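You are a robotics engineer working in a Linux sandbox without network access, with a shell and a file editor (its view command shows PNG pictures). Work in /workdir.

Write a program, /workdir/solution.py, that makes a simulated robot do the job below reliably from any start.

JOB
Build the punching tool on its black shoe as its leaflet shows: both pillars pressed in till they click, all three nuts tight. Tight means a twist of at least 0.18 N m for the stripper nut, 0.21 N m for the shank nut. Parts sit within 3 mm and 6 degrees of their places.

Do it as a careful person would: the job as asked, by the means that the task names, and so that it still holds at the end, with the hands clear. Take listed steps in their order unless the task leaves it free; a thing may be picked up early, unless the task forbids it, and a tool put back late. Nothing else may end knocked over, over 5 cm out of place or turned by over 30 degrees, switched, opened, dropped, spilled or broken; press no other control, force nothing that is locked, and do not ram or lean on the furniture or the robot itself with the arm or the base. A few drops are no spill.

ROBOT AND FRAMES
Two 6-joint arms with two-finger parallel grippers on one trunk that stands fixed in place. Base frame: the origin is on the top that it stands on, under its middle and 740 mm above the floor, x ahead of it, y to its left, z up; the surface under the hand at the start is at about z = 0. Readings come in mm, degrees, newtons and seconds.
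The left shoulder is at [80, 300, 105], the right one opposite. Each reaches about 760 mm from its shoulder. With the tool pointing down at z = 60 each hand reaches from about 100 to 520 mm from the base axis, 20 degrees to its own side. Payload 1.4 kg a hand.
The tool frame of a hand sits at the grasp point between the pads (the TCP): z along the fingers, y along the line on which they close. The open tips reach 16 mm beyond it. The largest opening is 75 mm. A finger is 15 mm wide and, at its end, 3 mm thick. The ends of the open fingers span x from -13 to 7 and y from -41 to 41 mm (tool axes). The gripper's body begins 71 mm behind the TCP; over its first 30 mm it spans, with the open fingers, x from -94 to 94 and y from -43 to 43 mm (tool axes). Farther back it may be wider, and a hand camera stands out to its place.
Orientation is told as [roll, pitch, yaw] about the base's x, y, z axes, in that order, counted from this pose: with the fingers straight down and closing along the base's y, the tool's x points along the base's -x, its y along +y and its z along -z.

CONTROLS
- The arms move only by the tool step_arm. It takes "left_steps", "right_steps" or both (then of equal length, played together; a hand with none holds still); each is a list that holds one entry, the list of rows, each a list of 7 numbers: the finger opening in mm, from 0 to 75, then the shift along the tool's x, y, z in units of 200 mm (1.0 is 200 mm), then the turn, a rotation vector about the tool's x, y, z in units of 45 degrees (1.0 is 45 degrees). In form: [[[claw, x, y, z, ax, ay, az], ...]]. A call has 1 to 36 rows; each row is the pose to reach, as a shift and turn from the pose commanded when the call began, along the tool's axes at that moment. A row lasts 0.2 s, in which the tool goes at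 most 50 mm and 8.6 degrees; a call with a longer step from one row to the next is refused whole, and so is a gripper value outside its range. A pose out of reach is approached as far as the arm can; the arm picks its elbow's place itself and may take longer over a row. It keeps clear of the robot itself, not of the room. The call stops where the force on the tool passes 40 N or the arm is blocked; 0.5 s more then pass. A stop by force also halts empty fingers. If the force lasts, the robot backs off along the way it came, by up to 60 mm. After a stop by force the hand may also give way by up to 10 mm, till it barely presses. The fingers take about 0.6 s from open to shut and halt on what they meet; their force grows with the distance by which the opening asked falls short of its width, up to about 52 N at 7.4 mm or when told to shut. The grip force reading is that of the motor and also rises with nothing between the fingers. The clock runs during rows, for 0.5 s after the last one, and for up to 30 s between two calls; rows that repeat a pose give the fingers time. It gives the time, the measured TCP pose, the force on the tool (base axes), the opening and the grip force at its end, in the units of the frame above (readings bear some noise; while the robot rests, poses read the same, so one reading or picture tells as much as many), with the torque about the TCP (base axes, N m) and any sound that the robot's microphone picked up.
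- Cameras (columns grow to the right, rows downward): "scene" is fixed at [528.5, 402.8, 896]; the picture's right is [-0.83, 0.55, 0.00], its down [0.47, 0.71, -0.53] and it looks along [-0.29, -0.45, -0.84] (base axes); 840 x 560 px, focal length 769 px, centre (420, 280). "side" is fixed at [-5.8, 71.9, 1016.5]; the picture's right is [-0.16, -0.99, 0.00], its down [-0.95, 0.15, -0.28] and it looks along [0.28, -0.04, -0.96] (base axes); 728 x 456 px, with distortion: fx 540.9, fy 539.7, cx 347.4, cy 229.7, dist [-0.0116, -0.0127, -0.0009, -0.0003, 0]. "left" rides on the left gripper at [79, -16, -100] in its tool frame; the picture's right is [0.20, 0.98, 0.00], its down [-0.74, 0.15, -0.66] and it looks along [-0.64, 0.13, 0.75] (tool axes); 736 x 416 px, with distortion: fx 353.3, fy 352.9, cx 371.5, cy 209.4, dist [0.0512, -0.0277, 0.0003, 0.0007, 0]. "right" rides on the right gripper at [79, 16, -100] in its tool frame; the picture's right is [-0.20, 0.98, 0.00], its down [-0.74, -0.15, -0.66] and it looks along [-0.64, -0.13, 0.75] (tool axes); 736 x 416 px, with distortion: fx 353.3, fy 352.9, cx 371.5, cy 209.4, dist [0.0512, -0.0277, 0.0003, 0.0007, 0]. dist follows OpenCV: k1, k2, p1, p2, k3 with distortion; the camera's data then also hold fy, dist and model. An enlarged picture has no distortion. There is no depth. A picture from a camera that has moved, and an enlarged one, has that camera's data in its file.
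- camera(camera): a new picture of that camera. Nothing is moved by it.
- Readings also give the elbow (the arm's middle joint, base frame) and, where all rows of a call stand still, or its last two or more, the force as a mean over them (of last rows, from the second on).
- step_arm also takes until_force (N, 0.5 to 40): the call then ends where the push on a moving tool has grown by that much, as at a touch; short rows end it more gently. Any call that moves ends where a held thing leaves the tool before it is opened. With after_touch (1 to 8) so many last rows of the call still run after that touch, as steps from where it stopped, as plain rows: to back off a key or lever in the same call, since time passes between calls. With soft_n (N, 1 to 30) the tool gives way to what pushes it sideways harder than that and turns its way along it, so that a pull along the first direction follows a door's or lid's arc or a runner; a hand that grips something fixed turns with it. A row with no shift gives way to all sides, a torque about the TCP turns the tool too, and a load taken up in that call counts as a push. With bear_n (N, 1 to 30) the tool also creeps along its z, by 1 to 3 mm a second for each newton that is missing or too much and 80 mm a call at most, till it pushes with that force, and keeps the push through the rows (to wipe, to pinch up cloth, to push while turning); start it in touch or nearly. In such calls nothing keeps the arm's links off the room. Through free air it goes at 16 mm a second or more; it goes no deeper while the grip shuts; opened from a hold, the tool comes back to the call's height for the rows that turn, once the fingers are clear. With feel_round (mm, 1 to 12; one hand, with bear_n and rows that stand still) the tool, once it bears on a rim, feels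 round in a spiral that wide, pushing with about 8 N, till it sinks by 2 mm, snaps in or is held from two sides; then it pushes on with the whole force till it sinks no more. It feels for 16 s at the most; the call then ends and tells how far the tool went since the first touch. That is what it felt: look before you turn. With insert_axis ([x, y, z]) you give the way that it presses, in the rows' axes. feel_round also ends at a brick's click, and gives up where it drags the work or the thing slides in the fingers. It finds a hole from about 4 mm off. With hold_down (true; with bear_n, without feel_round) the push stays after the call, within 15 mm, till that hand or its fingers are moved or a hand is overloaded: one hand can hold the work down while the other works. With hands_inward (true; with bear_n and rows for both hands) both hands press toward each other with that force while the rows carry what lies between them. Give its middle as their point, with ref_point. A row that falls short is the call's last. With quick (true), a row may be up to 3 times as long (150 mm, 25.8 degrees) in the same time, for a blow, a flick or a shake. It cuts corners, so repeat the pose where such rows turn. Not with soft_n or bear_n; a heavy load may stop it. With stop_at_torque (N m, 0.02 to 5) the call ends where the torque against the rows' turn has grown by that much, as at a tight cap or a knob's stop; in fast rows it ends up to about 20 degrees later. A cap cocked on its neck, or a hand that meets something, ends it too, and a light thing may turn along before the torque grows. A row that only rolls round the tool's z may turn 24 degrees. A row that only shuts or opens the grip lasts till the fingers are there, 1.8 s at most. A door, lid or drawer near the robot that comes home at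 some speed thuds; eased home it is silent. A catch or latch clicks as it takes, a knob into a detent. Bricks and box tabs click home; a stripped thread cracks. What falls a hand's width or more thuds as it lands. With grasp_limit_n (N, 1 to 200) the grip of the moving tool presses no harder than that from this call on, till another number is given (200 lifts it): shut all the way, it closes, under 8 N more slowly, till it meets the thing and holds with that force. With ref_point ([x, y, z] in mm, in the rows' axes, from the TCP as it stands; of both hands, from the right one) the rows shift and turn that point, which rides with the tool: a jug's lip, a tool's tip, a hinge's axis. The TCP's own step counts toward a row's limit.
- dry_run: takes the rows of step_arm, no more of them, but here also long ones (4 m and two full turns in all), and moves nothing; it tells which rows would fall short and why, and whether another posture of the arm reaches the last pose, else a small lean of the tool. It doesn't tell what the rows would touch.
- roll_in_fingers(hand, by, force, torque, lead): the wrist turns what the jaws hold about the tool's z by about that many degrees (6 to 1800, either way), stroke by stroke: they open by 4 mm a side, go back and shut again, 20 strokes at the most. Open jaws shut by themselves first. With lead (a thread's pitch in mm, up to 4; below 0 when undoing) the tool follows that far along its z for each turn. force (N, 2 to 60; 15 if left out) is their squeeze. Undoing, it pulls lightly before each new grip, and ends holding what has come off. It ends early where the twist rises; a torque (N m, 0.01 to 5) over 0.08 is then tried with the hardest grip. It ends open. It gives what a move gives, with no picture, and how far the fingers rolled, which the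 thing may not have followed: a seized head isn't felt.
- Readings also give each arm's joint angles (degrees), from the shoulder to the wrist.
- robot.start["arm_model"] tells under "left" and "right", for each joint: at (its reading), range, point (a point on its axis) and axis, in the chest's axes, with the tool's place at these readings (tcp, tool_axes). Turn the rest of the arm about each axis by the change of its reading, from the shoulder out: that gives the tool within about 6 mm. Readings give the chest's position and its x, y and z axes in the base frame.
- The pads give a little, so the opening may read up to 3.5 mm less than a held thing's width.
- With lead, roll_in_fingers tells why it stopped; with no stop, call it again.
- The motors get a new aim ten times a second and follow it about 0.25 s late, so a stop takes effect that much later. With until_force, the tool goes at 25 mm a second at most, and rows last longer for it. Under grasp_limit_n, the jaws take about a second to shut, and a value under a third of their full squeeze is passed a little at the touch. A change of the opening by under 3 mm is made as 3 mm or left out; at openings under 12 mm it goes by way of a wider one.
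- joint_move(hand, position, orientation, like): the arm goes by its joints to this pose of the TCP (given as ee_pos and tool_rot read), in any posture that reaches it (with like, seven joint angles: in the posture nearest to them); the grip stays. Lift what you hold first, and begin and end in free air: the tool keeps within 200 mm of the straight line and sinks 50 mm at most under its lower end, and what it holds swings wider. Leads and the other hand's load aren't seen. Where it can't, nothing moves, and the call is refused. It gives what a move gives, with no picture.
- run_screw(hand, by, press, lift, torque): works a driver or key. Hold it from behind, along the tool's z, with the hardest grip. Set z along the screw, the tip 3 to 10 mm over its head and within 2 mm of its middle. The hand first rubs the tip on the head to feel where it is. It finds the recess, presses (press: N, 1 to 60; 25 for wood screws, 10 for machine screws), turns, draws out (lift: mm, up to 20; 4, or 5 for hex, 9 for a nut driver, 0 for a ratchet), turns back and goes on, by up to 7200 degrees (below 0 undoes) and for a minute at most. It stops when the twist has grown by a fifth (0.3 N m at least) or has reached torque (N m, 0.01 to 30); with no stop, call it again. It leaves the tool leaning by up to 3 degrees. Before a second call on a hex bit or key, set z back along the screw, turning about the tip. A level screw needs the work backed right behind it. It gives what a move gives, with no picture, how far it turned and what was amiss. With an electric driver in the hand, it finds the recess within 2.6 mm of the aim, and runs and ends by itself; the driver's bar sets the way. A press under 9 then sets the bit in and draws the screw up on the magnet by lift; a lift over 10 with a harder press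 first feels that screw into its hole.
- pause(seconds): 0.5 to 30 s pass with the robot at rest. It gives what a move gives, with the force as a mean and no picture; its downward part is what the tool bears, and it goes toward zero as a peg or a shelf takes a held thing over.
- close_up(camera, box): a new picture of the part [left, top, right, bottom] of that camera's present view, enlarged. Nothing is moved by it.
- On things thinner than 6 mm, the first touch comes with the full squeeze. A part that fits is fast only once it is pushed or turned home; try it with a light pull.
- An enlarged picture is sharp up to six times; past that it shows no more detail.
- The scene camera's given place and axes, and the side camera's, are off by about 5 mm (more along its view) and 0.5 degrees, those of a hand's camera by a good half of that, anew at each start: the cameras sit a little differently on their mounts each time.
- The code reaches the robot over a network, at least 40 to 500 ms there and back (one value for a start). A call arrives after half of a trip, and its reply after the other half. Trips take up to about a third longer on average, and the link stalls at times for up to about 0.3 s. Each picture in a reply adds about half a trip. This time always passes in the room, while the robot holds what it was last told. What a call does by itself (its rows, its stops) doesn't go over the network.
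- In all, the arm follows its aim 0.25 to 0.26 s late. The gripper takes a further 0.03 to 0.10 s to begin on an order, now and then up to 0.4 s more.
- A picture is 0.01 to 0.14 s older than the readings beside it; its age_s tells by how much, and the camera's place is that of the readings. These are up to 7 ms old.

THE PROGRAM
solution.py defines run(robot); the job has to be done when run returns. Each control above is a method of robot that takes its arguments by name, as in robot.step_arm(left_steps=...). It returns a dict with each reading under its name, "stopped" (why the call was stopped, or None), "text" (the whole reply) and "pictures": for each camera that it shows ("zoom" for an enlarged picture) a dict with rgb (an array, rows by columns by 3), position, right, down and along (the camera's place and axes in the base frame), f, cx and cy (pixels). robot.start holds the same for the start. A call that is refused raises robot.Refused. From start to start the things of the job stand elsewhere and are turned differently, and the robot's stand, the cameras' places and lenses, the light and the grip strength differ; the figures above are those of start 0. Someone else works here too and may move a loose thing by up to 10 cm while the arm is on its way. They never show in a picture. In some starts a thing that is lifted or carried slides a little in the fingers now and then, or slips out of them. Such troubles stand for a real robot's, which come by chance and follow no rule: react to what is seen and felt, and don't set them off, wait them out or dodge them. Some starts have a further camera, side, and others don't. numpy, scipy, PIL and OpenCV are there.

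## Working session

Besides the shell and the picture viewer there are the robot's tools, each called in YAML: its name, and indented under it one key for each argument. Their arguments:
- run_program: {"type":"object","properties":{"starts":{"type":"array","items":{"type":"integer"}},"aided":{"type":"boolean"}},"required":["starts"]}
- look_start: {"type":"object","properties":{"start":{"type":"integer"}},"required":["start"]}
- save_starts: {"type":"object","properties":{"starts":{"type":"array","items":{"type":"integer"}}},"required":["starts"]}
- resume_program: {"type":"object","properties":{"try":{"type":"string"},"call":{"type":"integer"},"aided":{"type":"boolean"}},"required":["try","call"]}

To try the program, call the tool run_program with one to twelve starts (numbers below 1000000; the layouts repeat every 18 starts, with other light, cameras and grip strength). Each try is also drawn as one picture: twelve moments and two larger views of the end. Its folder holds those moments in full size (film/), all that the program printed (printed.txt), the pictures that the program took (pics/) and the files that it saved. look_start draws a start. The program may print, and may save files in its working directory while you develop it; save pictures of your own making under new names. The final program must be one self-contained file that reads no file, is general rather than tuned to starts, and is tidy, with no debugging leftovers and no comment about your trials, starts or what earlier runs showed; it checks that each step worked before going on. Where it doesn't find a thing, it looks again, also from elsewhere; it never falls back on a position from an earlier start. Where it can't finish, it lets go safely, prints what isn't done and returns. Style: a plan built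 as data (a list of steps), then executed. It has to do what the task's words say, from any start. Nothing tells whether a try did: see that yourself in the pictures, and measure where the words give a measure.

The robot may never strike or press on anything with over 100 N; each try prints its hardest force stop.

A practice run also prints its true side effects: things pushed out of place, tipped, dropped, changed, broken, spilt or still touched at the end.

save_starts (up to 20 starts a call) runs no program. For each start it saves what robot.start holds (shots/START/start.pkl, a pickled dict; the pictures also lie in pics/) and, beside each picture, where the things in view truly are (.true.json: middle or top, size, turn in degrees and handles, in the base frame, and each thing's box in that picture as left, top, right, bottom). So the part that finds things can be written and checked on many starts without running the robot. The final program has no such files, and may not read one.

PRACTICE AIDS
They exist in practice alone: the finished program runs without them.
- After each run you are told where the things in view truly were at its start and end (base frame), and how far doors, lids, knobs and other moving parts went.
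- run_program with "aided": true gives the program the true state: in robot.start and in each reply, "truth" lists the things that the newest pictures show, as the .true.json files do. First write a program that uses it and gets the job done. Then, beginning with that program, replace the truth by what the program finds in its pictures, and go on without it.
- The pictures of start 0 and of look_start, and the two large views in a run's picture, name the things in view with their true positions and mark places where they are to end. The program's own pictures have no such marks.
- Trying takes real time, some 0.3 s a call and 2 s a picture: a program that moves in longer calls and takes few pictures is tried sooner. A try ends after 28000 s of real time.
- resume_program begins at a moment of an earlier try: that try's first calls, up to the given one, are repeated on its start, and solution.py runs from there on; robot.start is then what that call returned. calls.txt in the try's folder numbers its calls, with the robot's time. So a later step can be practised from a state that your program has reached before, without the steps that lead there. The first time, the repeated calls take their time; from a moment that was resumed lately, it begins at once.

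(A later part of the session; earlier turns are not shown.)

```bash
cd /workdir && cat src/g_cell.py src/h_grasp.py src/i_route.py
```

```text
# ---------------------------------------------------------------- the work place: moving and looking

PARKED = {'left': np.array([20, -45, 115, 70, 0, 0]) * DEG, 'right': np.array([-20, -45, 115, 70, 0, 0]) * DEG}


def about(point, step):
    """A step of six numbers along the base's axes, turning about a point."""
    return shift(*point) @ nudge(step) @ shift(*-point)


def on_table(kind, x, y, yaw, upright=True):
    return shift(x, y) @ turn('z', yaw) @ (kind.standing if upright else kind.lying)


def levelled(thing):
    """The pose nearest to the thing's own in which it rests on the table."""
    if thing.propped:
        return thing.pose
    heading = thing.pose[:3, 0 if thing.upright else 2]
    return on_table(thing.kind, *thing.middle[:2], np.arctan2(heading[1], heading[0]), thing.upright)


class Cell:
    """The robot and what is known of the things round it."""

    def __init__(self, robot):
        self.robot, self.rng = robot, np.random.default_rng(0)
        self.arms = [Arm(robot, side) for side in SHOULDERS]
        self.anchor = None  # the shoe's place, as a mean over many views
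        self.things = [Thing(POLE, np.eye(4))] + [Thing(FOOT, shift(*at[:2])) for at in SHOULDERS.values()]

    def all_of(self, kind):
        return [thing for thing in self.things if thing.kind is kind]

    def all_but(self, thing):
        return [other for other in self.things if other is not thing]

    @property
    def shoe(self):
        return self.all_of(SHOE)[0]

    def other(self, arm):
        return self.arms[arm is self.arms[0]]

    def move_thing(self, thing, pose):
        """Sets a thing's pose; what is fitted on the shoe goes along with it."""
        thing.pose = pose
        for part in self.things if thing.kind is SHOE else ():
            if part.seat is not None:
                part.pose = pose @ part.seat

    # ------------------------------------------------------------ moving

    def room(self, arm, opening):
        """Gives a function that tells for joint angles how far the arm is from everything."""
        things = [thing for thing in self.things if thing is not arm.held]
        load = arm.held and (arm.held.kind, arm.hold)
        other = self.other(arm)
        far, far_radii = body_balls(other, other.joints, 75)
        far, far_radii = far[far_radii > 12], far_radii[far_radii > 12]

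        def room(q):
            centres, radii = body_balls(arm, q, opening, load)
            gap = np.minimum(gaps(centres, radii, things), centres[..., 2] - radii).min(-1)
            big = radii > 8
            apart = norm(centres[..., big, None, :] - far, axis=-1) - radii[big, None] - far_radii
            return np.minimum(gap, apart.min((-1, -2)) - 15)
        return room

    def travel(self, arm, goal, opening=None):
        """Takes the arm through free air to these joint angles."""
        opening = arm.opening if opening is None else opening
        room = self.room(arm, arm.width if arm.held else max(opening, arm.width))
        reply = arm.follow(find_way(arm.joints, goal, room, self.rng), 30. if arm.held else 42., opening)
        if reply['stopped'] or abs(arm.joints - goal).max() > 4 * DEG:
            arm.reset_aim()
            raise Trouble(f"the {arm.side} arm was stopped on its way ({reply['stopped']})")

    def park(self, arm):
        if abs(arm.joints - PARKED[arm.side]).max() > 5 * DEG:
            self.travel(arm, PARKED[arm.side])

    # ------------------------------------------------------------ looking

    def snap(self, arm, things=(), margin=0.):
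        """A close-up of the things from the hand's camera, or its whole view."""
        box = [0, 0, *arm.lens.size.tolist()]
        if things:
            corners = np.vstack([carry(thing.pose, thing.kind.shape.corners) for thing in things])
            box = arm.lens.box_round(carry(inv(arm.tool @ arm.mount), corners), margin)
        view = View(self.robot.close_up(camera=arm.side, box=box)['pictures']['zoom'])
        arm.take_reading(view.given @ inv(arm.given_mount))
        view.pose = arm.tool @ arm.mount
        view.screens = [(hand_shape(arm.width), inv(arm.mount), 1.5)]
        return view

    def screens(self, view, thing):
        """The other things that may hide a part of this one."""
        eye, back = view.pose[:3, 3], inv(view.pose)
        way = unit(thing.middle - eye)
        return [(other.kind.shape, back @ other.pose, .5) for other in self.things if other is not thing
                and norm(np.cross(other.middle - eye, way)) < (norm(other.kind.size) + norm(thing.kind.size)) / 2]

    def match(self, view, thing, spread, search):
        """Fits a thing (the shoe with all that is on it) to a view: its pose, covariance and support."""
        group = [thing] + [part for part in self.things if thing.kind is SHOE and part.seat is not None]
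        middle, back = thing.middle, inv(view.pose)
        sightings = []
        for part in group:
            screens = self.screens(view, part)
            sightings.append(Sighting(view, part.kind.shape, lambda x, pose=part.pose: back @ about(middle, x) @ pose,
                                      lambda x, screens=screens: screens))
        x, covariance = fit(sightings, np.zeros(6), spread, search, WIDE if search > 15 else NARROW)
        count = sum(s.count for s in sightings)
        support = sum(s.support * s.count for s in sightings) / max(count, 30)
        return about(middle, x) @ thing.pose, covariance, support

    def look_at(self, arm, thing, doubt):
        """Measures anew where a thing rests, which is known within doubt mm. Tells whether it is there."""
        self.move_thing(thing, levelled(thing))
        view = self.snap(arm, [thing], doubt + 4)
        spread = [doubt, doubt, .6, .012, .012, doubt / 100 + .02]
        pose, _, support = self.match(view, thing, spread, doubt)
        if support > .4:
            self.move_thing(thing, pose)
        return support > .4

    def find_shoe(self, view):
        """Measures the shoe as this hand sees it now; the arm's errors make that differ a little from its anchor."""
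        self.move_thing(self.shoe, self.anchor)
        pose, covariance, support = self.match(view, self.shoe, [2, 2, 1, .005, .005, .01], 6)
        if support < .4:
            raise Trouble('the shoe is not where it was')
        self.move_thing(self.shoe, pose)
        if np.trace(covariance[:3, :3]) < .2:
            self.anchor = self.anchor @ nudge(step_of(inv(self.anchor) @ pose) * [.3, .3, 0, 0, 0, .3])

    # ------------------------------------------------------------ calibrating

    def calibrate_mount(self, arm):
        """Finds where the hand's camera truly sits, from the outlines of the fingers."""
        view = self.snap(arm)
        view.screens = []
        fingers = hand_shape(arm.width)
        fingers.hulls = []
        sighting = Sighting(view, fingers, lambda x: inv(arm.given_mount @ nudge(x)))
        x, _ = fit([sighting], np.zeros(6), [3, 3, 3, .005, .005, .005], search=9)
        arm.mount = arm.given_mount @ nudge(x)
        return sighting.support

    def viewpoints(self, arm, target, near, far, count=1500):
        """Joint angles, well clear of everything, at which the hand's camera has a point in plain view."""
        q = self.rng.uniform(JOINT_LOW, JOINT_HIGH, (count, 6))
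        bearing = np.arctan2(*(target - SHOULDERS[arm.side])[1::-1])
        tools = (turn('z', bearing) @ turn('y', self.rng.uniform(-50, 25, count) * DEG)
                 @ turn('x', q[:, 4] * .45) @ turn('z', q[:, 5]) @ TOOL_DOWN)
        sight = (tools @ arm.mount)[:, :3, :3] @ unit(np.array([0, -.25, 1]))
        eyes = target - sight * self.rng.uniform(near, far, (count, 1))
        tools[:, :3, 3] = eyes - tools[:, :3, :3] @ arm.mount[:3, 3]
        q = joints_for(arm.base, tools)
        q = q[(joint_room(q) > 6 * DEG) & (sight[:, 2] < -.55) & (tools[:, 2, 3] > 110)][:150]
        return q[self.room(arm, arm.width)(q) > 25] if len(q) else q

    def calibrate(self, arm, records, count=7):
        """Looks at the shoe from several sides and works out the errors of the arm's readings."""
        choices = self.viewpoints(arm, self.shoe.middle, 190, 290)
        taken = [choices[np.argmin(norm(choices - arm.joints, axis=1))]]
        while len(taken) < count:
            taken.append(choices[np.argmax(norm((choices[:, None] - taken) * [2, 1, 1, 1.5, 1.5, .7], axis=2).min(1))])
        while taken:
            self.travel(arm, taken.pop(int(np.argmin(abs(np.array(taken) - arm.joints).max(1)))))
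            doubt = 35. if sum(record[0] is arm for record in records) < 2 else 16.
            view = self.snap(arm, [self.shoe], doubt)
            pose, covariance, support = self.match(view, self.shoe, [doubt] * 3 + [.06] * 3, doubt)
            if support > .5:
                frame = inv(view.pose) @ shift(*(pose[:3, :3] @ SHOE.middle + pose[:3, 3]))
                records.append((arm, arm.motors + arm.slack, inv(view.pose) @ pose, frame, covariance))
                self.solve_errors(records)

    def solve_errors(self, records):
        """The errors of both arms and the shoe's place that explain the recorded sightings best."""
        def misses(x):
            shoe = on_table(SHOE, *x[30:])
            out = [(x[:30] - np.tile(ERROR_USUAL, 2)) / np.tile(ERROR_SPREAD, 2), (x[30:] - start[30:]) / [15, 15, .1]]
            for arm, motors, seen, frame, covariance in records:
                errors = x[:15] if arm is self.arms[0] else x[15:30]
                camera = forward(arm.base_for(errors), motors + arm.error(motors, errors)) @ arm.mount
                miss = step_of(inv(frame) @ inv(camera) @ shoe @ inv(seen) @ frame)
                out.append(np.linalg.solve(np.linalg.cholesky(covariance + np.diag([.3, .3, .3, 8e-6, 8e-6, 8e-6])), miss))
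            return np.concatenate(out)

        pose = self.shoe.pose
        start = np.r_[self.arms[0].errors, self.arms[1].errors, pose[:2, 3], np.arctan2(pose[1, 0], pose[0, 0])]
        x = least_squares(misses, start, loss='soft_l1', f_scale=2., x_scale='jac', max_nfev=12).x
        self.arms[0].errors, self.arms[1].errors = x[:15], x[15:30]
        self.anchor = on_table(SHOE, *x[30:])
        self.move_thing(self.shoe, self.anchor)
        return misses(x)


# ---------------------------------------------------------------- choosing grasps

APPROACH, HOVER = 50., 15.


class Grasp:
    """A way to hold a kind of part: at one of its grips, leaning by tilt about the line of closing."""

    def __init__(self, kind, height, width, depth, tilt):
        self.kind, self.width, self.tilt = kind, width, tilt
        self.hand = shift(z=height) @ turn('y', tilt) @ TOOL_DOWN @ shift(z=depth - 16)


@functools.cache
def grasps_for(kind):
    """All grasps in which the hand touches the part with its pads alone."""
    tilts = np.arange(-135, 136, 5 if kind is SHANK else 7.5) * DEG
    grasps = [Grasp(kind, *grip, tilt) for grip in kind.grips for tilt in tilts]

    def fits(grasp):
        balls = hand_balls('left', grasp.width + 2)
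        return (kind.shape.distance(carry(grasp.hand, balls[:, :3])) > balls[:, 3]).all()
    return list(filter(fits, grasps))


def backed_off(tool, rise):
    """Where the hand waits before it goes in to a grasp: above it, and back along its fingers."""
    return shift(z=.4 * rise) @ tool @ shift(z=-.6 * rise)


class Options:
    """How well an arm can hold a part at a pose, for each grasp and each spin round the part's axis.

    rise is how far the hand has to move off from there: straight up if it carries the part.
    """

    def __init__(self, arm, grasps, pose, things, rise, carried):
        kind = grasps[0].kind
        spins = np.arange(0, 360, 15 if kind.round and pose[2, 2] > .9 else 180) * DEG
        if pose[2, 2] < .9:
            spins = (spins + np.array([[0], [-15], [15]]) * DEG).ravel()
        self.tools = pose @ turn('z', spins) @ np.array([grasp.hand for grasp in grasps])[:, None]
        above = shift(z=rise) @ self.tools if carried else backed_off(self.tools, rise)
        q = joints_for(arm.base, np.array([self.tools, above]))
        spare = joint_room(q).min(0)
        self.cost = np.where((spare > 2.5 * DEG) & (self.tools[..., 2, 2] < -.1), 0., np.inf)
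        self.opening = np.zeros(self.cost.shape)
        widths = np.array([grasp.width for grasp in grasps])[:, None] + self.opening
        for width in np.unique(widths):
            live = np.isfinite(self.cost) & (widths == width)
            if live.any():
                self.cost[live], self.opening[live] = self.crowding(arm, q[:, live], width, things, carried)
        self.cost += (np.exp(-spare.clip(0) / (6 * DEG)) * 3 + 2 * (1 + self.tools[..., 2, 2])
                      + 12 * self.tools[..., 2, 1] ** 2 + 6 * (1 + (self.tools @ arm.mount)[..., 2, 2]) ** 2)
        self.best = self.cost.min(1)

    @staticmethod
    def crowding(arm, q, width, things, carried):
        """The cost of the nearness of other things, and the opening that suits it."""
        costs, openings = [], width + np.array([9.] if carried else [20., 13., 8.])
        for opening in openings:
            centres, radii = body_balls(arm, q, opening)
            gap, floor = gaps(centres, radii, things), centres[..., 2] - radii
            fingers = gap[..., radii < 6].min((0, 2))
            body = np.minimum(gap, floor)[..., radii > 6].min((0, 2))
            cost = 4 * np.exp(-fingers.clip(0) / 2.5) + 4 * np.exp(-body.clip(0) / 7) + 8 / (opening - width)
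            costs.append(np.where((fingers > .3) & (body > 2) & (floor.min((0, 2)) > .2), cost, np.inf))
        return np.min(costs, 0), openings[np.argmin(costs, 0)]


# ---------------------------------------------------------------- planning a part's way

RELAY_COST, EASY = 3., 8.


class Station:
    """A pose on a part's way, with what it costs each arm to hold the part there in each grasp."""

    def __init__(self, cell, thing, pose, rise=APPROACH, carried=False, seat=None):
        self.pose, self.seat = pose, seat
        grasps, others = grasps_for(thing.kind), cell.all_but(thing)
        self.costs = np.array([Options(arm, grasps, pose, others, rise, carried).best for arm in cell.arms])


class Leg:
    """The best way to carry a part from one station to another in one grasp."""

    def __init__(self, cell, thing, start, end):
        total = start.costs + end.costs
        arm, grasp = np.unravel_index(np.argmin(total), total.shape)
        self.thing, self.end, self.cost = thing, end, total[arm, grasp]
        self.arm, self.grasp = cell.arms[arm], grasps_for(thing.kind)[grasp]


def free_rests(cell, thing):
    """Poses for a part on the table, in each of three zones and for each heading where it has most room."""
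    kind, balls, rests = thing.kind, load_balls(thing.kind), []
    stances = [(yaw, False) for yaw in range(0, 360, 45) if kind.lying is not None and not thing.pose[2, 2] > .9]
    stances += [(yaw, True) for yaw in ([0] if kind.round else range(0, 180, 45)) if kind.size[2] < 50]
    for (yaw, upright), zone in itertools.product(stances, (-300, -110, 80)):
        x, y = np.mgrid[150:441:20, zone - 90:zone + 91:20].reshape(2, -1)
        poses = on_table(kind, x, y, yaw * DEG, upright)
        gap = gaps(carry(poses, balls[:, :3]), balls[:, 3], cell.all_but(thing), 60.).min(1)
        best = np.argmax(gap - .08 * np.hypot(x - 300, y - zone))
        if gap[best] > 20:
            rests.append(poses[best])
    return rests


def first_leg(cell, things, seats, lead_in):
    """How to begin the cheapest way of one of the parts to one of the seats, with up to two rests."""
    starts = [Station(cell, thing, levelled(thing)) for thing in things]
    ends = [Station(cell, things[0], cell.shoe.pose @ seat, lead_in + HOVER, True, seat) for seat in seats]
    ways = [[Leg(cell, thing, start, end)] for thing, start in zip(things, starts) for end in ends]

    def cost(way):
        return sum(leg.cost + RELAY_COST for leg in way) - RELAY_COST

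    for thing, start in zip(things, starts):
        if min(map(cost, ways)) > EASY and np.isfinite(start.costs).any():
            rests = [Station(cell, thing, pose) for pose in free_rests(cell, thing)]
            firsts = [Leg(cell, thing, start, rest) for rest in rests]
            lasts = [min((Leg(cell, thing, rest, end) for end in ends), key=lambda leg: leg.cost) for rest in rests]
            for (first, one), (other, last) in itertools.product(zip(firsts, rests), zip(rests, lasts)):
                ways.append([first, last] if one is other else [first, Leg(cell, thing, one, other), last])
    best = min(ways, key=cost)
    if not np.isfinite(cost(best)):
        raise Trouble(f'there is no way to bring the {things[0].kind.name} to its seat')
    return best[0]
```

```bash
cd /workdir && cat src/j_skills.py; cat dev/harness.py dev/xp.py dev/ed.py dev/load.py dev/lg.sh; cat solution.py
```

```text
# ---------------------------------------------------------------- taking parts and setting them down

def best_tool(cell, arm, grasp, thing, pose, rise, carried, inertia=.5):
    """The tool pose and opening for a grasp of a thing at this pose; inertia favours the arm's present posture."""
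    options = Options(arm, [grasp], pose, cell.all_but(thing), rise, carried)
    detour = np.nan_to_num(abs(joints_for(arm.base, options.tools[0]) - arm.joints).max(1))
    best = np.argmin(options.cost[0] + inertia * detour)
    if not np.isfinite(options.cost[0, best]):
        raise Trouble(f'the {arm.side} hand has no room to hold the {thing.kind.name}')
    return options.tools[0, best], options.opening[0, best]


def check_hold(cell, arm, view):
    """Measures how the part lies in the fingers: as it was gripped, or else where it has slid to."""
    thing, hold = arm.held, arm.gripped
    middle = hold[:3, :3] @ thing.kind.middle + hold[:3, 3]
    sighting = Sighting(view, thing.kind.shape, lambda x: inv(arm.mount) @ about(middle, x) @ hold)
    x, _ = fit([sighting], np.zeros(6), [2, 1, .7, .008, .008, .015], 4)
    support = sighting.support
    slid, _ = fit([sighting], np.zeros(6), [8, 1, 8, .008, .15, .015], 16, WIDE)
    if sighting.support > support + .15:
        x, support, arm.gripped = slid, sighting.support, about(middle, slid) @ hold
    if support < .4:
        raise Trouble(f'the {thing.kind.name} is not seen in the fingers')
    arm.hold = about(middle, x) @ hold
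    thing.pose = arm.tool @ arm.hold


def take(cell, arm, thing, grasp):
    """Picks a part up. Tells False, with the hand empty, if it was not quite where it was expected."""
    cell.park(cell.other(arm))
    tool, opening = best_tool(cell, arm, grasp, thing, levelled(thing), APPROACH, False)
    cell.travel(arm, joints_for(arm.base, backed_off(tool, APPROACH)), opening)
    expected = thing.middle
    if not cell.look_at(arm, thing, 12) or norm(thing.middle - expected) > 6:
        return False
    tool, opening = best_tool(cell, arm, grasp, thing, levelled(thing), APPROACH, False, inertia=20)
    tool = thing.pose @ inv(levelled(thing)) @ tool
    way = joints_for(arm.base, np.array([backed_off(tool, rise) for rise in (42, 30, 20, 10, 0)]))
    if arm.follow(way, 10, opening)['stopped']:
        raise Trouble(f'the hand met something on its way to the {thing.kind.name}')
    arm.grip(0, grasp_limit_n=200)
    if abs(arm.width + 1 - grasp.width) > 3.5:
        raise Trouble(f'the fingers missed the {thing.kind.name}')
    thing.pose = tool @ inv(grasp.hand)
    arm.held, thing.propped = thing, False
    arm.hold = arm.gripped = inv(arm.tool) @ thing.pose
    arm.slide(shift(z=APPROACH - 8) @ arm.tool)
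    check_hold(cell, arm, cell.snap(arm, [thing], 8))
    return True


def lined_up(arm, tool, target):
    """The tool pose near this one that brings the held part onto the target's axis."""
    part = tool @ arm.hold
    if arm.held.kind.round:
        target = pose_of((swing(part[:3, 2], target[:3, 2]) @ part)[:3, :3], target[:3, 3])
    elif target[:3, 0] @ part[:3, 0] < 0:
        target = target @ turn('z', np.pi)
    return target @ inv(arm.hold)


def sink(arm, force, way, **options):
    """Lets the hand go straight down by up to way mm, pressing with this force."""
    down = (arm.tool[:3, :3].T @ -UP).tolist()
    return arm.play(np.tile(arm.aim, (int(np.clip(5 + way / 2.4, 5, 36)), 1)),
                    bear_n=force, insert_axis=down, **options)


def let_go(arm, rise):
    arm.held = None
    arm.grip(min(arm.width + 10, 75))
    arm.reset_aim()
    arm.slide(backed_off(arm.tool, rise), 10)


def set_down(cell, arm, grasp, rest):
    """Lays or stands the held part on the table."""
    thing = arm.held
    tool = lined_up(arm, best_tool(cell, arm, grasp, thing, rest, 30, True)[0], rest)
    cell.travel(arm, joints_for(arm.base, shift(z=30) @ tool))
    check_hold(cell, arm, cell.snap(arm, [thing], 8))
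    arm.slide(shift(z=5) @ lined_up(arm, tool, rest), 10)
    sink(arm, 3, 6)
    let_go(arm, APPROACH)
    thing.pose = rest


def insert(cell, arm, grasp, seat, lead_in):
    """Sets the held part on its seat, which it begins to enter lead_in mm higher."""
    thing, shoe = arm.held, cell.shoe
    tool = best_tool(cell, arm, grasp, thing, shoe.pose @ seat, lead_in + HOVER, True)[0]

    def over(rise):
        return lined_up(arm, tool, shoe.pose @ shift(z=rise) @ seat)

    def height():
        return (inv(shoe.pose @ seat) @ thing.pose)[2, 3]

    cell.travel(arm, joints_for(arm.base, over(lead_in + HOVER)))
    for attempt in range(3):
        for rise in (HOVER - 6, 3):
            view = cell.snap(arm, [shoe, thing], 6)
            check_hold(cell, arm, view)
            cell.find_shoe(view)
            arm.slide(over(lead_in + rise), 5)
        for force in (4, 6, 8):
            sink(arm, force, height(), grasp_limit_n=200 if force < 5 else 14)
            if height() < thing.kind.drop + min(4, lead_in / 2):
                let_go(arm, APPROACH)
                thing.seat, thing.pose = seat, shoe.pose @ seat
                return
        arm.reset_aim()
        arm.slide(shift(z=lead_in + HOVER - height()) @ arm.tool, 8)
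    raise Trouble(f'the {thing.kind.name} does not go onto its seat')


# ---------------------------------------------------------------- pressing and screwing

def press_home(cell, pillar):
    """Presses on a pillar's top with the shut fingers till it clicks."""
    pushes = [Grasp(PILLAR, PILLAR.size[2], 0, 0, tilt * DEG) for tilt in (0, -12, 12)]
    for push in pushes:
        push.hand = push.hand @ shift(x=4 * np.sign(push.tilt))
    arm, push = min(itertools.product(cell.arms, pushes), key=lambda pair: 12 * abs(pair[1].tilt) + Options(
        pair[0], pair[1:], pillar.pose, cell.all_but(pillar), HOVER, True).best[0])
    cell.park(cell.other(arm))
    touch = inv(cell.shoe.pose) @ best_tool(cell, arm, push, pillar, pillar.pose, HOVER, True)[0]
    cell.travel(arm, joints_for(arm.base, shift(z=HOVER) @ cell.shoe.pose @ touch), 0)
    cell.find_shoe(cell.snap(arm, [cell.shoe, pillar], 6))
    arm.slide(shift(z=3) @ cell.shoe.pose @ touch, 6)
    arm.heard = ''
    for force in (8, 14, 20, 25, 30, 30):
        sink(arm, force, 6)
        if 'snap' in arm.heard:
            break
    arm.play(joints_for(arm.base, shift(z=np.linspace(4, force, 4)) @ forward(arm.base, arm.aim)))
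    arm.reset_aim()
    arm.slide(shift(z=HOVER) @ cell.shoe.pose @ touch, 10)
    if 'snap' not in arm.heard:
        raise Trouble('the pillar does not click')


def widest_sweep(cell, nut, hand, opening):
    """The arm that can turn the nut farthest in one stroke, and the tool's spins, clockwise."""
    spins, best = np.arange(360, -360, -5) * DEG, (None, [])
    for arm in cell.arms:
        tools = nut.pose @ turn('z', spins) @ hand
        q = joints_for(arm.base, np.array([shift(z=-8) @ tools, shift(z=4) @ tools]))
        free = joint_room(q).min(0) > 3 * DEG
        if free.any():
            centres, radii = body_balls(arm, q[1, free], opening)
            free[free] = gaps(centres, radii, cell.all_but(nut)).min(1) > 2
        for run in np.split(np.arange(len(spins)), np.flatnonzero(np.diff(free)) + 1):
            if free[run[0]] and len(run) > len(best[1]):
                best = arm, spins[run]
    if len(best[1]) < 12:
        raise Trouble(f'no hand can turn the {nut.kind.name}')
    return best


class Screwing:
    """A hand that turns a nut about the nut's own axis, stroke by stroke."""

    def __init__(self, cell, nut, seat, pitch):
        self.cell, self.nut, self.seat, self.pitch = cell, nut, seat, pitch
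        self.hand, self.wide = shift(z=nut.kind.knurl + 16) @ TOOL_DOWN, nut.kind.size[0] + 17
        self.arm, self.spins = widest_sweep(cell, nut, self.hand, self.wide)

    def tools(self, spins, drop=0.):
        return (self.cell.shoe.pose @ self.nut.seat @ shift(z=-np.linspace(0, drop, len(spins)))
                @ turn('z', spins) @ self.hand)

    def go_in(self):
        cell, arm = self.cell, self.arm
        cell.park(cell.other(arm))
        cell.travel(arm, joints_for(arm.base, shift(z=HOVER) @ self.tools(self.spins)[0]), self.wide)
        cell.find_shoe(cell.snap(arm, [cell.shoe, self.nut], 6))
        arm.slide(self.tools(self.spins)[0], 8)

    def shut(self, force):
        self.arm.grip(0, grasp_limit_n=force)
        if abs(self.arm.width + 1 - self.nut.kind.size[0]) > 3.5:
            raise Trouble(f'the fingers missed the {self.nut.kind.name}')

    def go_back(self):
        arm = self.arm
        arm.grip(self.wide)
        path = joints_for(arm.base, self.tools(self.spins))
        arm.play(arm.aims_for(path[np.argmin(abs(path - arm.joints).max(1))::-1], 20, 22 * DEG), quick=True)

    def run(self):
        """One quick stroke with a light grip. Tells whether the nut held against it."""
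        arm, nut = self.arm, self.nut
        self.shut(25)
        drop = min(self.pitch * np.ptp(self.spins) / (2 * np.pi), nut.seat[2, 3] - self.seat[2, 3])
        aims = arm.aims_for(joints_for(arm.base, self.tools(self.spins, drop)), 40, 16 * DEG)
        held = 'torque' in (arm.play(aims, stop_at_torque=.15, quick=True)['stopped'] or '')
        nut.seat = shift(z=-drop * (not held)) @ nut.seat
        self.go_back()
        return held

    def wring(self, torque):
        """Turns in small steps with the full grip. Tells whether the twist passed the torque by a margin."""
        arm, twists = self.arm, [0.]
        self.shut(200)
        for tool in self.tools(self.spins[0] - np.arange(1, 20) * 3 * DEG):
            aim = arm.aims_for([joints_for(arm.base, tool)], 40)[-1]
            twists.append(arm.play([aim, aim])[arm.side + '_ft_torque'][2])
            if min(twists[-2:]) > torque + .14:
                break
        self.go_back()
        return np.minimum(twists[1:], twists[:-1]).max() > torque + .09


def screw_down(cell, nut, seat, pitch, torque):
    """Runs a nut down its thread to this seat and tightens it by the torque."""
    hand = Screwing(cell, nut, seat, pitch)
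    hand.go_in()
    turns = (nut.seat[2, 3] - seat[2, 3]) / pitch + 3
    tight = any(hand.run() and hand.wring(torque) for _ in range(int(turns * 2 * np.pi / np.ptp(hand.spins)) + 1))
    hand.arm.slide(shift(z=HOVER + 5) @ hand.arm.tool, 10)
    if not tight:
        raise Trouble(f'the {nut.kind.name} does not get tight')
    nut.seat, nut.pose = seat, cell.shoe.pose @ seat
"""Practice only: logging proxy, overlays, checkpoints, truth."""
import sys,pickle,json,glob,time,os,io
sys.path.insert(0,'/workdir/dev');sys.path.insert(0,'/workdir')
from load import load
load(globals())
from mont import mont
from PIL import Image
np.set_printoptions(suppress=True,linewidth=200,precision=2)
LOG=None;G=globals()
def log(*a):
    global LOG
    if LOG is None: LOG=open('log.txt','a')
    print(*a,file=LOG,flush=True)
def say(*a): print(*a,flush=True);log('>>',*a)
class Proxy:
    def __init__(s,robot): s.r=robot;s.start=robot.start;s.Refused=robot.Refused;s.n=0;s.truth=[];s.t=robot.start.get('time_s',0);s.last=robot.start;s.real=0
    def __getattr__(s,name):
        f=getattr(s.r,name)
        def call(**kw):
            t=time.time();r=f(**kw);s.n+=1;s.real+=time.time()-t
            if 'truth' in r and r.get('pictures'): s.truth=r['truth']
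            if 'time_s' in r:
                s.t=r['time_s'];s.last=r;h=kw.get('hand') or ('left' if 'left_steps' in kw else 'right')
                extra=[l for l in r['text'].split('\n') if not l.startswith(('time_s','left_','right_','chest')) and 'joints allow' not in l]
                log(s.n,name,h,'t',s.t,'rows',len(kw.get(h+'_steps',[[]])[0]),{k:v for k,v in kw.items() if 'steps' not in k and k not in('hand','position','orientation')} or '',r[h+'_ee_pos'],r[h+'_tool_rot'],'F',r[h+'_force'],'T',r[h+'_ft_torque'],'w',r[h+'_width'],r[h+'_grip_force'],r['stopped'] or '',' | '.join(extra))
            else: log(s.n,name,kw)
            return r
        return call
KINDS={k.name:k for k in G.values() if isinstance(k,Kind)}
NAMES={'die shoe':SHOE,'die spring':SPRING,'round die':DIE,'stripper bar':BAR,'punch plate':PLATE,'round punch':PUNCH,'guide pillar':PILLAR,'stripper nut':NUT,'shank nut':SHANK}
def true_pose(t):
    k=NAMES[t['name']];c=t['centre'];yaw=t['yaw']*DEG
    if t['tilt']>45:
        p=on_table(k,0,0,yaw+(np.pi if k is SHANK else 0),False);m=p[:3,:3]@k.middle+p[:3,3];return shift(c[0]-m[0],c[1]-m[1])@p
    return shift(c[0],c[1],t['foot_top_z'][0])@turn('z',yaw+(np.pi/2 if k is BAR else 0))
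def truth_things(truth):
    out=[Thing(NAMES[t['name']],true_pose(t)) for t in truth if t['name'] in NAMES]
    p=[t for t in out if t.kind is PUNCH][0].pose[:3,3]
    return out+[Thing(RACK,on_table(RACK,p[0],p[1],np.pi/2)),Thing(LEAFLET,shift(p[0]+115,p[1]-199)),Thing(LEAFLET,shift(p[0]+112,p[1]+395))]
def layout_truth(n):
    T={}
    for f in glob.glob(f'/workdir/shots/{n%18}/pics/*.true.json'):
        for t in json.load(open(f))['things']: T[(t['name'],tuple(t['centre']))]=t
    return list(T.values())
def start_number(): return int(os.getcwd().split('start')[-1].split('_')[0])
def rgb_of(view,gamma=.7): return np.ascontiguousarray((255*((np.exp(view.image)-14).clip(0,255)/255)**gamma).astype('uint8'))
def draw(im,view,shape,pose,screens=(),col=(0,255,0),own=False):
    p,a,n=view.outline(shape,pose,screens,own)
    for u in view.project(a): cv2.circle(im,(int(u[0]*16),int(u[1]*16)),14,col,-1,cv2.LINE_AA,4)
    return im
CUR={}
def watch():
    f0=G['fit']
    def fit(sightings,start,*a,**k):
        x,C=f0(sightings,start,*a,**k)
        if CUR.get('mute'): return x,C
        os.makedirs('fits',exist_ok=True);n=CUR['robot'].n
        for v in {s.view for s in sightings}:
            im=CUR['im'] if CUR.get('view') is v else rgb_of(v)
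            for s in sightings:
                if s.view is v: draw(im,v,s.shape,s.place(x),s.screens(x),own=s.own)
            CUR['im'],CUR['view']=im,v
            Image.fromarray(im).save('fits/%04d.jpg'%n,quality=88)
        pickle.dump([(s.view.pose,s.place(x),s.support,next((k.name for k in KINDS.values() if k.shape is s.shape),None),s.view.screens[0][1] if s.view.screens else None) for s in sightings],open('fits/%04d.pkl'%n,'ab'))
        log('   fit',x[:3],np.degrees(x[3:6]),'sd',np.sqrt(np.diag(C))[:3],'sup',[(round(s.support,2),s.count) for s in sightings])
        return x,C
    G['fit']=fit
class P(pickle.Pickler):
    def persistent_id(s,o):
        if isinstance(o,Proxy): return 'robot'
        if isinstance(o,Kind): return o.name
class U(pickle.Unpickler):
    def persistent_load(s,p): return CUR.get('robot') if p=='robot' else KINDS[p]
    def find_class(s,m,n): return G[n] if n in G and m in('harness','__main__','builtins','dbg') and isinstance(G[n],type) else super().find_class(m,n)
def save(cell,tag,extra=None):
    r=CUR['robot'];os.makedirs('ck',exist_ok=True)
    with open('ck/%04d_%s.pkl'%(r.n,tag),'wb') as f: P(f).dump((r.n,r.t,cell,extra))
    say('ck',r.n,tag,'t',r.t,'real',round(time.time()-CUR['t0']),'in calls',round(r.real))
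def restore(path):
    n,t,cell,extra=U(open(glob.glob('/workdir/runs/'+path)[0],'rb')).load()
    if CUR.get('robot'): CUR['robot'].n=n
    for a in cell.arms: a.__dict__.setdefault('heard','')
    cell.__dict__.setdefault('anchor',levelled(cell.shoe) if hasattr(cell.shoe,'propped') else None)
    for t in cell.things: t.__dict__.setdefault('propped',False)
    return cell,extra
def begin(robot):
    CUR['robot']=Proxy(robot);CUR['t0']=time.time();watch();return CUR['robot']
def off(arm,goal): 
    e=inv(goal)@arm.tool;return np.r_[arm.tool[:3,3]-goal[:3,3],np.degrees(step_of(e)[3:])]
from harness import *
def others(c,t): return [o for o in c.things if o is not t]
def plan(c,t,seat,rise,arms=None,only=None):
    gs=[g for g in grasps_for(t.kind) if only is None or only(g)];best=(np.inf,)
    for a in arms or c.arms:
        o1=Options(a,gs,levelled(t) if t.kind is not PUNCH else t.pose,others(c,t),50,False);o2=Options(a,gs,seat,others(c,t),rise,True)
        tot=o1.best+o2.best;i=tot.argmin();log('plan',a.side,np.isfinite(o1.best).sum(),np.isfinite(o2.best).sum(),tot[i],gs[i].tilt/DEG)
        if tot[i]<best[0]:best=(tot[i],a,gs[i])
    return best
def choose(c,a,g,t,pose,rise,carried,near=.5):
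    o=Options(a,[g],pose,others(c,t),rise,carried);q=joints_for(a.base,o.tools[0])
    i=np.argmin(o.cost[0]+np.nan_to_num(near*abs(q-a.joints).max(1)));assert np.isfinite(o.cost[0,i]),'no option'
    return o.tools[0,i],o.opening[0,i]
def pick(c,a,t,g,look=True,**kw):
    c.park(c.other(a))
    tool,w=choose(c,a,g,t,t.pose,50,False)
    c.travel(a,joints_for(a.base,backed_off(tool,50)),w)
    if look:
        p=t.middle;assert c.look_at(a,t,10),'not seen';log('moved by',t.middle-p)
    L=levelled(t) if t.kind is not PUNCH else t.pose
    tool,w=choose(c,a,g,t,L,50,False,20);tool=t.pose@inv(L)@tool
    a.follow([*a.line_to(backed_off(tool,40))[-1:],*[joints_for(a.base,backed_off(tool,d)) for d in(30,20,10,0)]],10,w)
    log('at grasp',off(a,tool));a.grip(0,**kw)
    a.held,a.hold=t,inv(a.tool)@t.pose;say('gripped',t.kind.name,a.side,a.width,'tilt',round(g.tilt/DEG),'hold',step_of(a.hold@turn('z',0))[:3])
    a.slide(shift(z=30)@a.tool)
def inhand(c,a,v):
    t=a.held;mid=(a.hold@np.r_[t.kind.middle,1])[:3];H=a.hold
    s=Sighting(v,t.kind.shape,lambda x:inv(a.mount)@about(mid,x)@H)
    x,C=G['fit']([s],np.zeros(6),[2,1.5,1.5,.015,.04,.015],5)
    a.hold=about(mid,x)@H;t.pose=a.tool@a.hold;return s.support
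def above(c,a,g,seatrel,rise):
    t=a.held;tool,w=choose(c,a,g,t,c.shoe.pose@seatrel,rise,True)
    spin=inv(c.shoe.pose@seatrel)@tool@inv(g.hand)
    def goal(z):
        part=c.shoe.pose@shift(z=z)@seatrel@spin;now=tool@a.hold
        if t.kind.round: part=pose_of(swing(now[:3,2],part[:3,2])[:3,:3]@now[:3,:3],part[:3,3])
        elif part[:3,0]@now[:3,0]<0: part=part@turn('z',np.pi)
        return part@inv(a.hold)
    c.travel(a,joints_for(a.base,goal(rise)))
    for k in range(2):
        v=c.snap(a,[c.shoe,t],6);inhand(c,a,v)
        pose,C,sup=c.match(v,c.shoe,[5,5,3,.012,.012,.02],6);c.move_thing(c.shoe,pose)
        log('off',off(a,goal(rise)))
        if k==0:a.slide(goal(rise-6));rise-=6
    return goal
def rel(c,t): 
    r=inv(c.shoe.pose)@t.pose;return np.r_[r[:3,3],np.degrees(r[:2,2])]
def release(c,a,seat,spare=10,up=35):
    t=a.held;a.held=None;a.grip(a.width+spare)
    if seat is not None:t.seat=seat;t.pose=c.shoe.pose@seat
    a.slide(backed_off(a.tool,up));a.reset_aim()
def truth(c,name):
    c.robot.camera(camera='scene');say([(t['centre'],t['foot_top_z'],t['tilt'],t['yaw']) for t in c.robot.truth if name in t['name']])
def bear(a,n,rows=6,**kw):
    axis=(a.tool[:3,:3].T@-UP).round(4).tolist()
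    return a.play(np.tile(a.aim,(rows,1)),bear_n=n,insert_axis=axis,**kw)
def txt(r): return [l for l in r['text'].split('\n') if not l.startswith(('left_','right_','chest')) and 'joints allow' not in l]
def sub(p,*pairs):
    p='/workdir/'+p;s=open(p).read()
    for a,b in zip(pairs[::2],pairs[1::2]):
        assert a in s,(p,a)
        s=s.replace(a,b)
    open(p,'w').write(s)
def between(p,a,b,new):
    p='/workdir/'+p;s=open(p).read();i=s.index(a);j=s.index(b,i) if b else len(s)
    open(p,'w').write(s[:i]+new+s[j:])
import glob,os,sys
def source(): return ''.join(open(f).read() for f in sorted(glob.glob('/workdir/src/*.py')))
def load(g):
    for f in sorted(glob.glob('/workdir/src/*.py')): exec(compile(open(f).read(),f,'exec'),g)
#!/bin/bash
# usage: lg.sh run from to
awk -v a=$2 -v b=$3 '/^[0-9]+ /{n=$1} n>=a&&n<=b' /workdir/runs/$1/log.txt | sed -E "s/, .insert_axis.: \[[^]]*\]//; s/ step_arm//; s/\{'camera': //; s/ T \[[^]]*\]//; s/ sd \[[^]]*\]//; s/the commanded pose is now the measured one//" | cut -c1-${4:-190}
import sys;sys.path.insert(0,'/workdir/dev')
from xp import *
def run(robot):
    robot=begin(robot);c,rec=restore('021_start0/ck/0358*.pkl')
    t=c.all_of(PUNCH)[0];t.seat=shift(z=39);t.pose=c.shoe.pose@t.seat
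    t=c.all_of(SHANK)[0];t.seat=shift(z=91);t.pose=c.shoe.pose@t.seat
    r0=Screwing.run
    def r1(s):
        h=r0(s);say(s.arm.side,len(s.spins),h,s.nut.seat[2,3]);truth(c,'shank');return h
    Screwing.run=r1
    screw_down(c,t,shift(z=84),1.5,.21);truth(c,'shank');truth(c,'punch');save(c,'end')
    for a in c.arms:c.park(a)
```

View /workdir/start0/pics/000_scene.png

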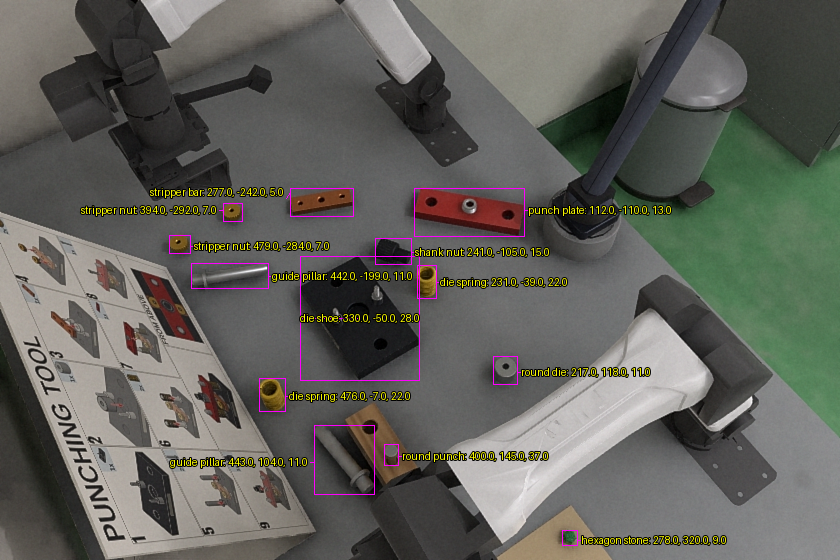

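```bash
cd /workdir && ls pics runs shots/0 shots/0/pics; cat runs/007_start0/solution.py; cat mont.py; bash dev/lg.sh 023_start0 440 456 220; grep -n " T \[" runs/023_start0/log.txt | tail -25 | sed -E 's/.*( T \[[^]]*\]).*/\1/' | tr '\n' ' '
```

```text
pics:
leaf.png
m.png
m1.png
scenes0.png
scenes1.png
scenes2.png

runs:
002_start0
003_start4
004_start0
005_start0
006_start0
006_start13
006_start7
007_start0
008_start0
009_start0
010_start0
011_start0
012_start0
013_start0
014_start0
015_start0
016_start0
017_start0
018_start0
019_start0
020_start0
021_start0
022_start0
023_start0

shots/0:
pics
start.pkl

shots/0/pics:
000_left.json
000_left.png
000_left.true.json
000_right.json
000_right.png
000_right.true.json
000_scene.json
000_scene.png
000_scene.true.json
000_side.json
000_side.png
000_side.true.json
import sys;sys.path.insert(0,'/workdir/dev')
from harness import *
def run(robot):
    robot=begin(robot);c=Cell(robot)
    c.things+=truth_things(layout_truth(start_number()));S=c.shoe.pose.copy()
    rec=[]
    for a in c.arms: c.calibrate_mount(a)
    c.park(c.arms[1])
    for a in c.arms:
        c.calibrate(a,rec,8);c.park(a)
    for a in c.arms: say(np.degrees(a.errors[:10]),a.errors[10:13],np.degrees(a.errors[13:]))
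    say(step_of(inv(S)@c.shoe.pose)*[1,1,1,57.3,57.3,57.3])
    save(c,'cal',rec)
    a=c.arms[1];rng=np.random.default_rng(1)
    def goal(): return shift(300+rng.uniform(-5,5),-180+rng.uniform(-5,5),100+rng.uniform(-10,10))@turn('z',.5)@TOOL_DOWN
    c.travel(a,joints_for(a.base,goal()))
    def mot(g): q=joints_for(a.base,g);return q-a.error(q-a.error(q))
    for method in('plain','iter','lead','dither1','dither2','dither3','slow'):
        E=[];t=robot.t
        for k in range(7):
            g=goal();m=mot(g)
            if method=='plain': a.slide(g)
            if method=='slow': a.slide(g,1.5)
            if method=='iter':
                a.slide(g)
                for i in range(3):
                    if norm(off(a,g)[:2])<.5:break
                    a.play((a.aim+m-a.motors)[None])
            if method=='lead':
                d=m-a.motors;a.play(np.linspace(a.aim,m+np.sign(d)*FRICTION_BAND*.35,3)[1:])
            if method.startswith('dither'):
                amp={'dither1':[1.5,-1.2,.9,-.7,.5,-.3,0],'dither2':[1.3,1.3,-1,-1,.7,.7,-.4,-.4,0],'dither3':[2.5,-2.2,1.9,-1.6,1.3,-1,.7,-.4,0]}[method]
                a.play(np.vstack([a.aims_for(a.line_to(g),15),m+np.outer(amp,FRICTION_BAND*[1,1,-1,1,1,1])]))
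            E.append(off(a,g));log(method,E[-1],np.degrees(a.motors-m))
        say(method,np.mean(E,0),np.std(E,0),'s each',round((robot.t-t)/7,1))
import sys
from PIL import Image, ImageDraw
import numpy as np
def mont(files,out,cols=2,w=None,gamma=1.0):
    ims=[Image.open(f).convert('RGB') if isinstance(f,str) else Image.fromarray(f) for f in files]
    if w: ims=[m.resize((w,int(m.height*w/m.width))) for m in ims]
    W=max(m.width for m in ims);H=max(m.height for m in ims)
    o=Image.new('RGB',(W*cols,H*((len(ims)+cols-1)//cols)))
    for i,m in enumerate(ims):
        if gamma!=1: m=Image.fromarray((255*(np.array(m)/255.)**gamma).astype('uint8'))
        if isinstance(files[i],str): ImageDraw.Draw(m).text((3,3),files[i].split('/')[-1],fill=(255,255,0))
        o.paste(m,((i%cols)*W,(i//cols)*H))
    o.save(out)
if __name__=='__main__':
    mont(sys.argv[4:],'/workdir/pics/m.png',int(sys.argv[1]),int(sys.argv[2]) or None,float(sys.argv[3]))
440 right t 827.4 rows 1  [329.2, -56.3, 109.6] [2.0, -1.6, 129.6] F [1.3, 1.6, 0.6] w 46.2 0.1  
441 right t 828.5 rows 2 {'quick': True} [329.7, -56.0, 109.4] [0.6, -2.3, 158.2] F [1.6, 3.9, 1.6] w 46.2 0.1  
>> right 20 True 85.06250000000007
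442 camera 'scene'}
>> [([330.0, -50.0, 107.0], [85.0, 129.0], 0, -167.0)]
443 right t 830.0 rows 1 {'grasp_limit_n': 200} [329.3, -56.2, 109.0] [0.3, -2.3, 158.1] F [0.3, 1.7, 0.4] w 29.0 52.1  
444 right t 831.1 rows 2  [328.3, -55.0, 108.9] [0.8, -2.2, 156.3] F [-0.4, -1.8, -0.1] w 29.0 51.8  
445 right t 832.3 rows 2  [328.6, -55.3, 108.8] [0.8, -2.2, 154.0] F [-0.6, -2.5, -0.5] w 29.0 51.8  
446 right t 833.4 rows 2  [328.8, -55.5, 109.2] [1.2, -2.2, 150.8] F [-2.7, -3.6, -0.5] w 29.0 52.2  
447 right t 834.6 rows 2  [328.2, -54.7, 109.3] [1.1, -1.9, 148.4] F [-0.9, -1.7, -0.9] w 29.0 51.8  
448 right t 835.7 rows 2  [328.9, -55.5, 109.3] [1.3, -2.0, 145.4] F [1.3, 0.9, 0.2] w 29.0 51.6  
449 right t 836.9 rows 2  [328.6, -55.4, 109.1] [1.4, -1.7, 142.8] F [-0.8, -1.7, 0.4] w 29.0 51.7  
450 right t 838.0 rows 2  [328.5, -55.1, 109.3] [1.6, -1.6, 139.7] F [1.0, 0.4, -0.2] w 29.0 52.0  
451 right t 839.2 rows 2  [328.5, -55.5, 109.2] [1.7, -1.5, 137.1] F [-1.4, -0.9, -0.7] w 29.0 52.0  
452 right t 840.3 rows 1  [328.2, -56.5, 110.0] [1.6, -1.8, 134.4] F [-0.6, -1.4, -1.3] w 45.9 0.1  
453 right t 841.5 rows 2 {'quick': True} [329.0, -55.6, 109.4] [0.4, -2.1, 158.2] F [-0.4, -1.8, -1.2] w 45.9 0.0  
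454 right t 842.8 rows 3  [328.9, -56.0, 127.5] [0.5, -2.2, 158.4] F [-1.0, -1.5, -0.8] w 45.9 0.1  
455 camera 'scene'}
>> [([330.0, -50.0, 107.0], [85.0, 129.0], 0, 173.0)]
456 camera 'scene'}
>> [([330.0, -50.0, 81.0], [68.0, 94.0], 0, 90.0), ([330.0, -50.0, 72.0], [39.0, 104.0], 0, 13.0)]
>> ck 456 end t 842.8 real 421 in calls 420
 T [0.07, -0.05, -0.02]  T [0.18, -0.06, 0.09]  T [0.0, 0.0, 0.0]  T [-0.03, 0.03, -0.04]  T [0.05, 0.01, 0.0]  T [0.09, -0.06, 0.1]  T [0.03, -0.05, 0.04]  T [-0.05, 0.05, -0.07]  T [-0.15, 0.06, -0.01]  T [-0.06, -0.11, -0.07]  T [-0.01, 0.04, 0.0]  T [-0.04, 0.06, -0.06]  T [-0.11, 0.05, -0.01]  T [0.17, -0.06, 0.13]  T [0.08, -0.04, 0.19]  T [0.24, -0.12, 0.22]  T [-0.09, 0.0, 0.26]  T [-0.07, -0.01, 0.27]  T [-0.01, -0.06, 0.34]  T [-0.14, -0.01, 0.37]  T [-0.14, -0.01, 0.42]  T [0.03, -0.03, 0.0]  T [0.03, -0.06, -0.07]  T [-0.01, -0.03, -0.03]  T [-0.02, -0.03, 0.11] 
```

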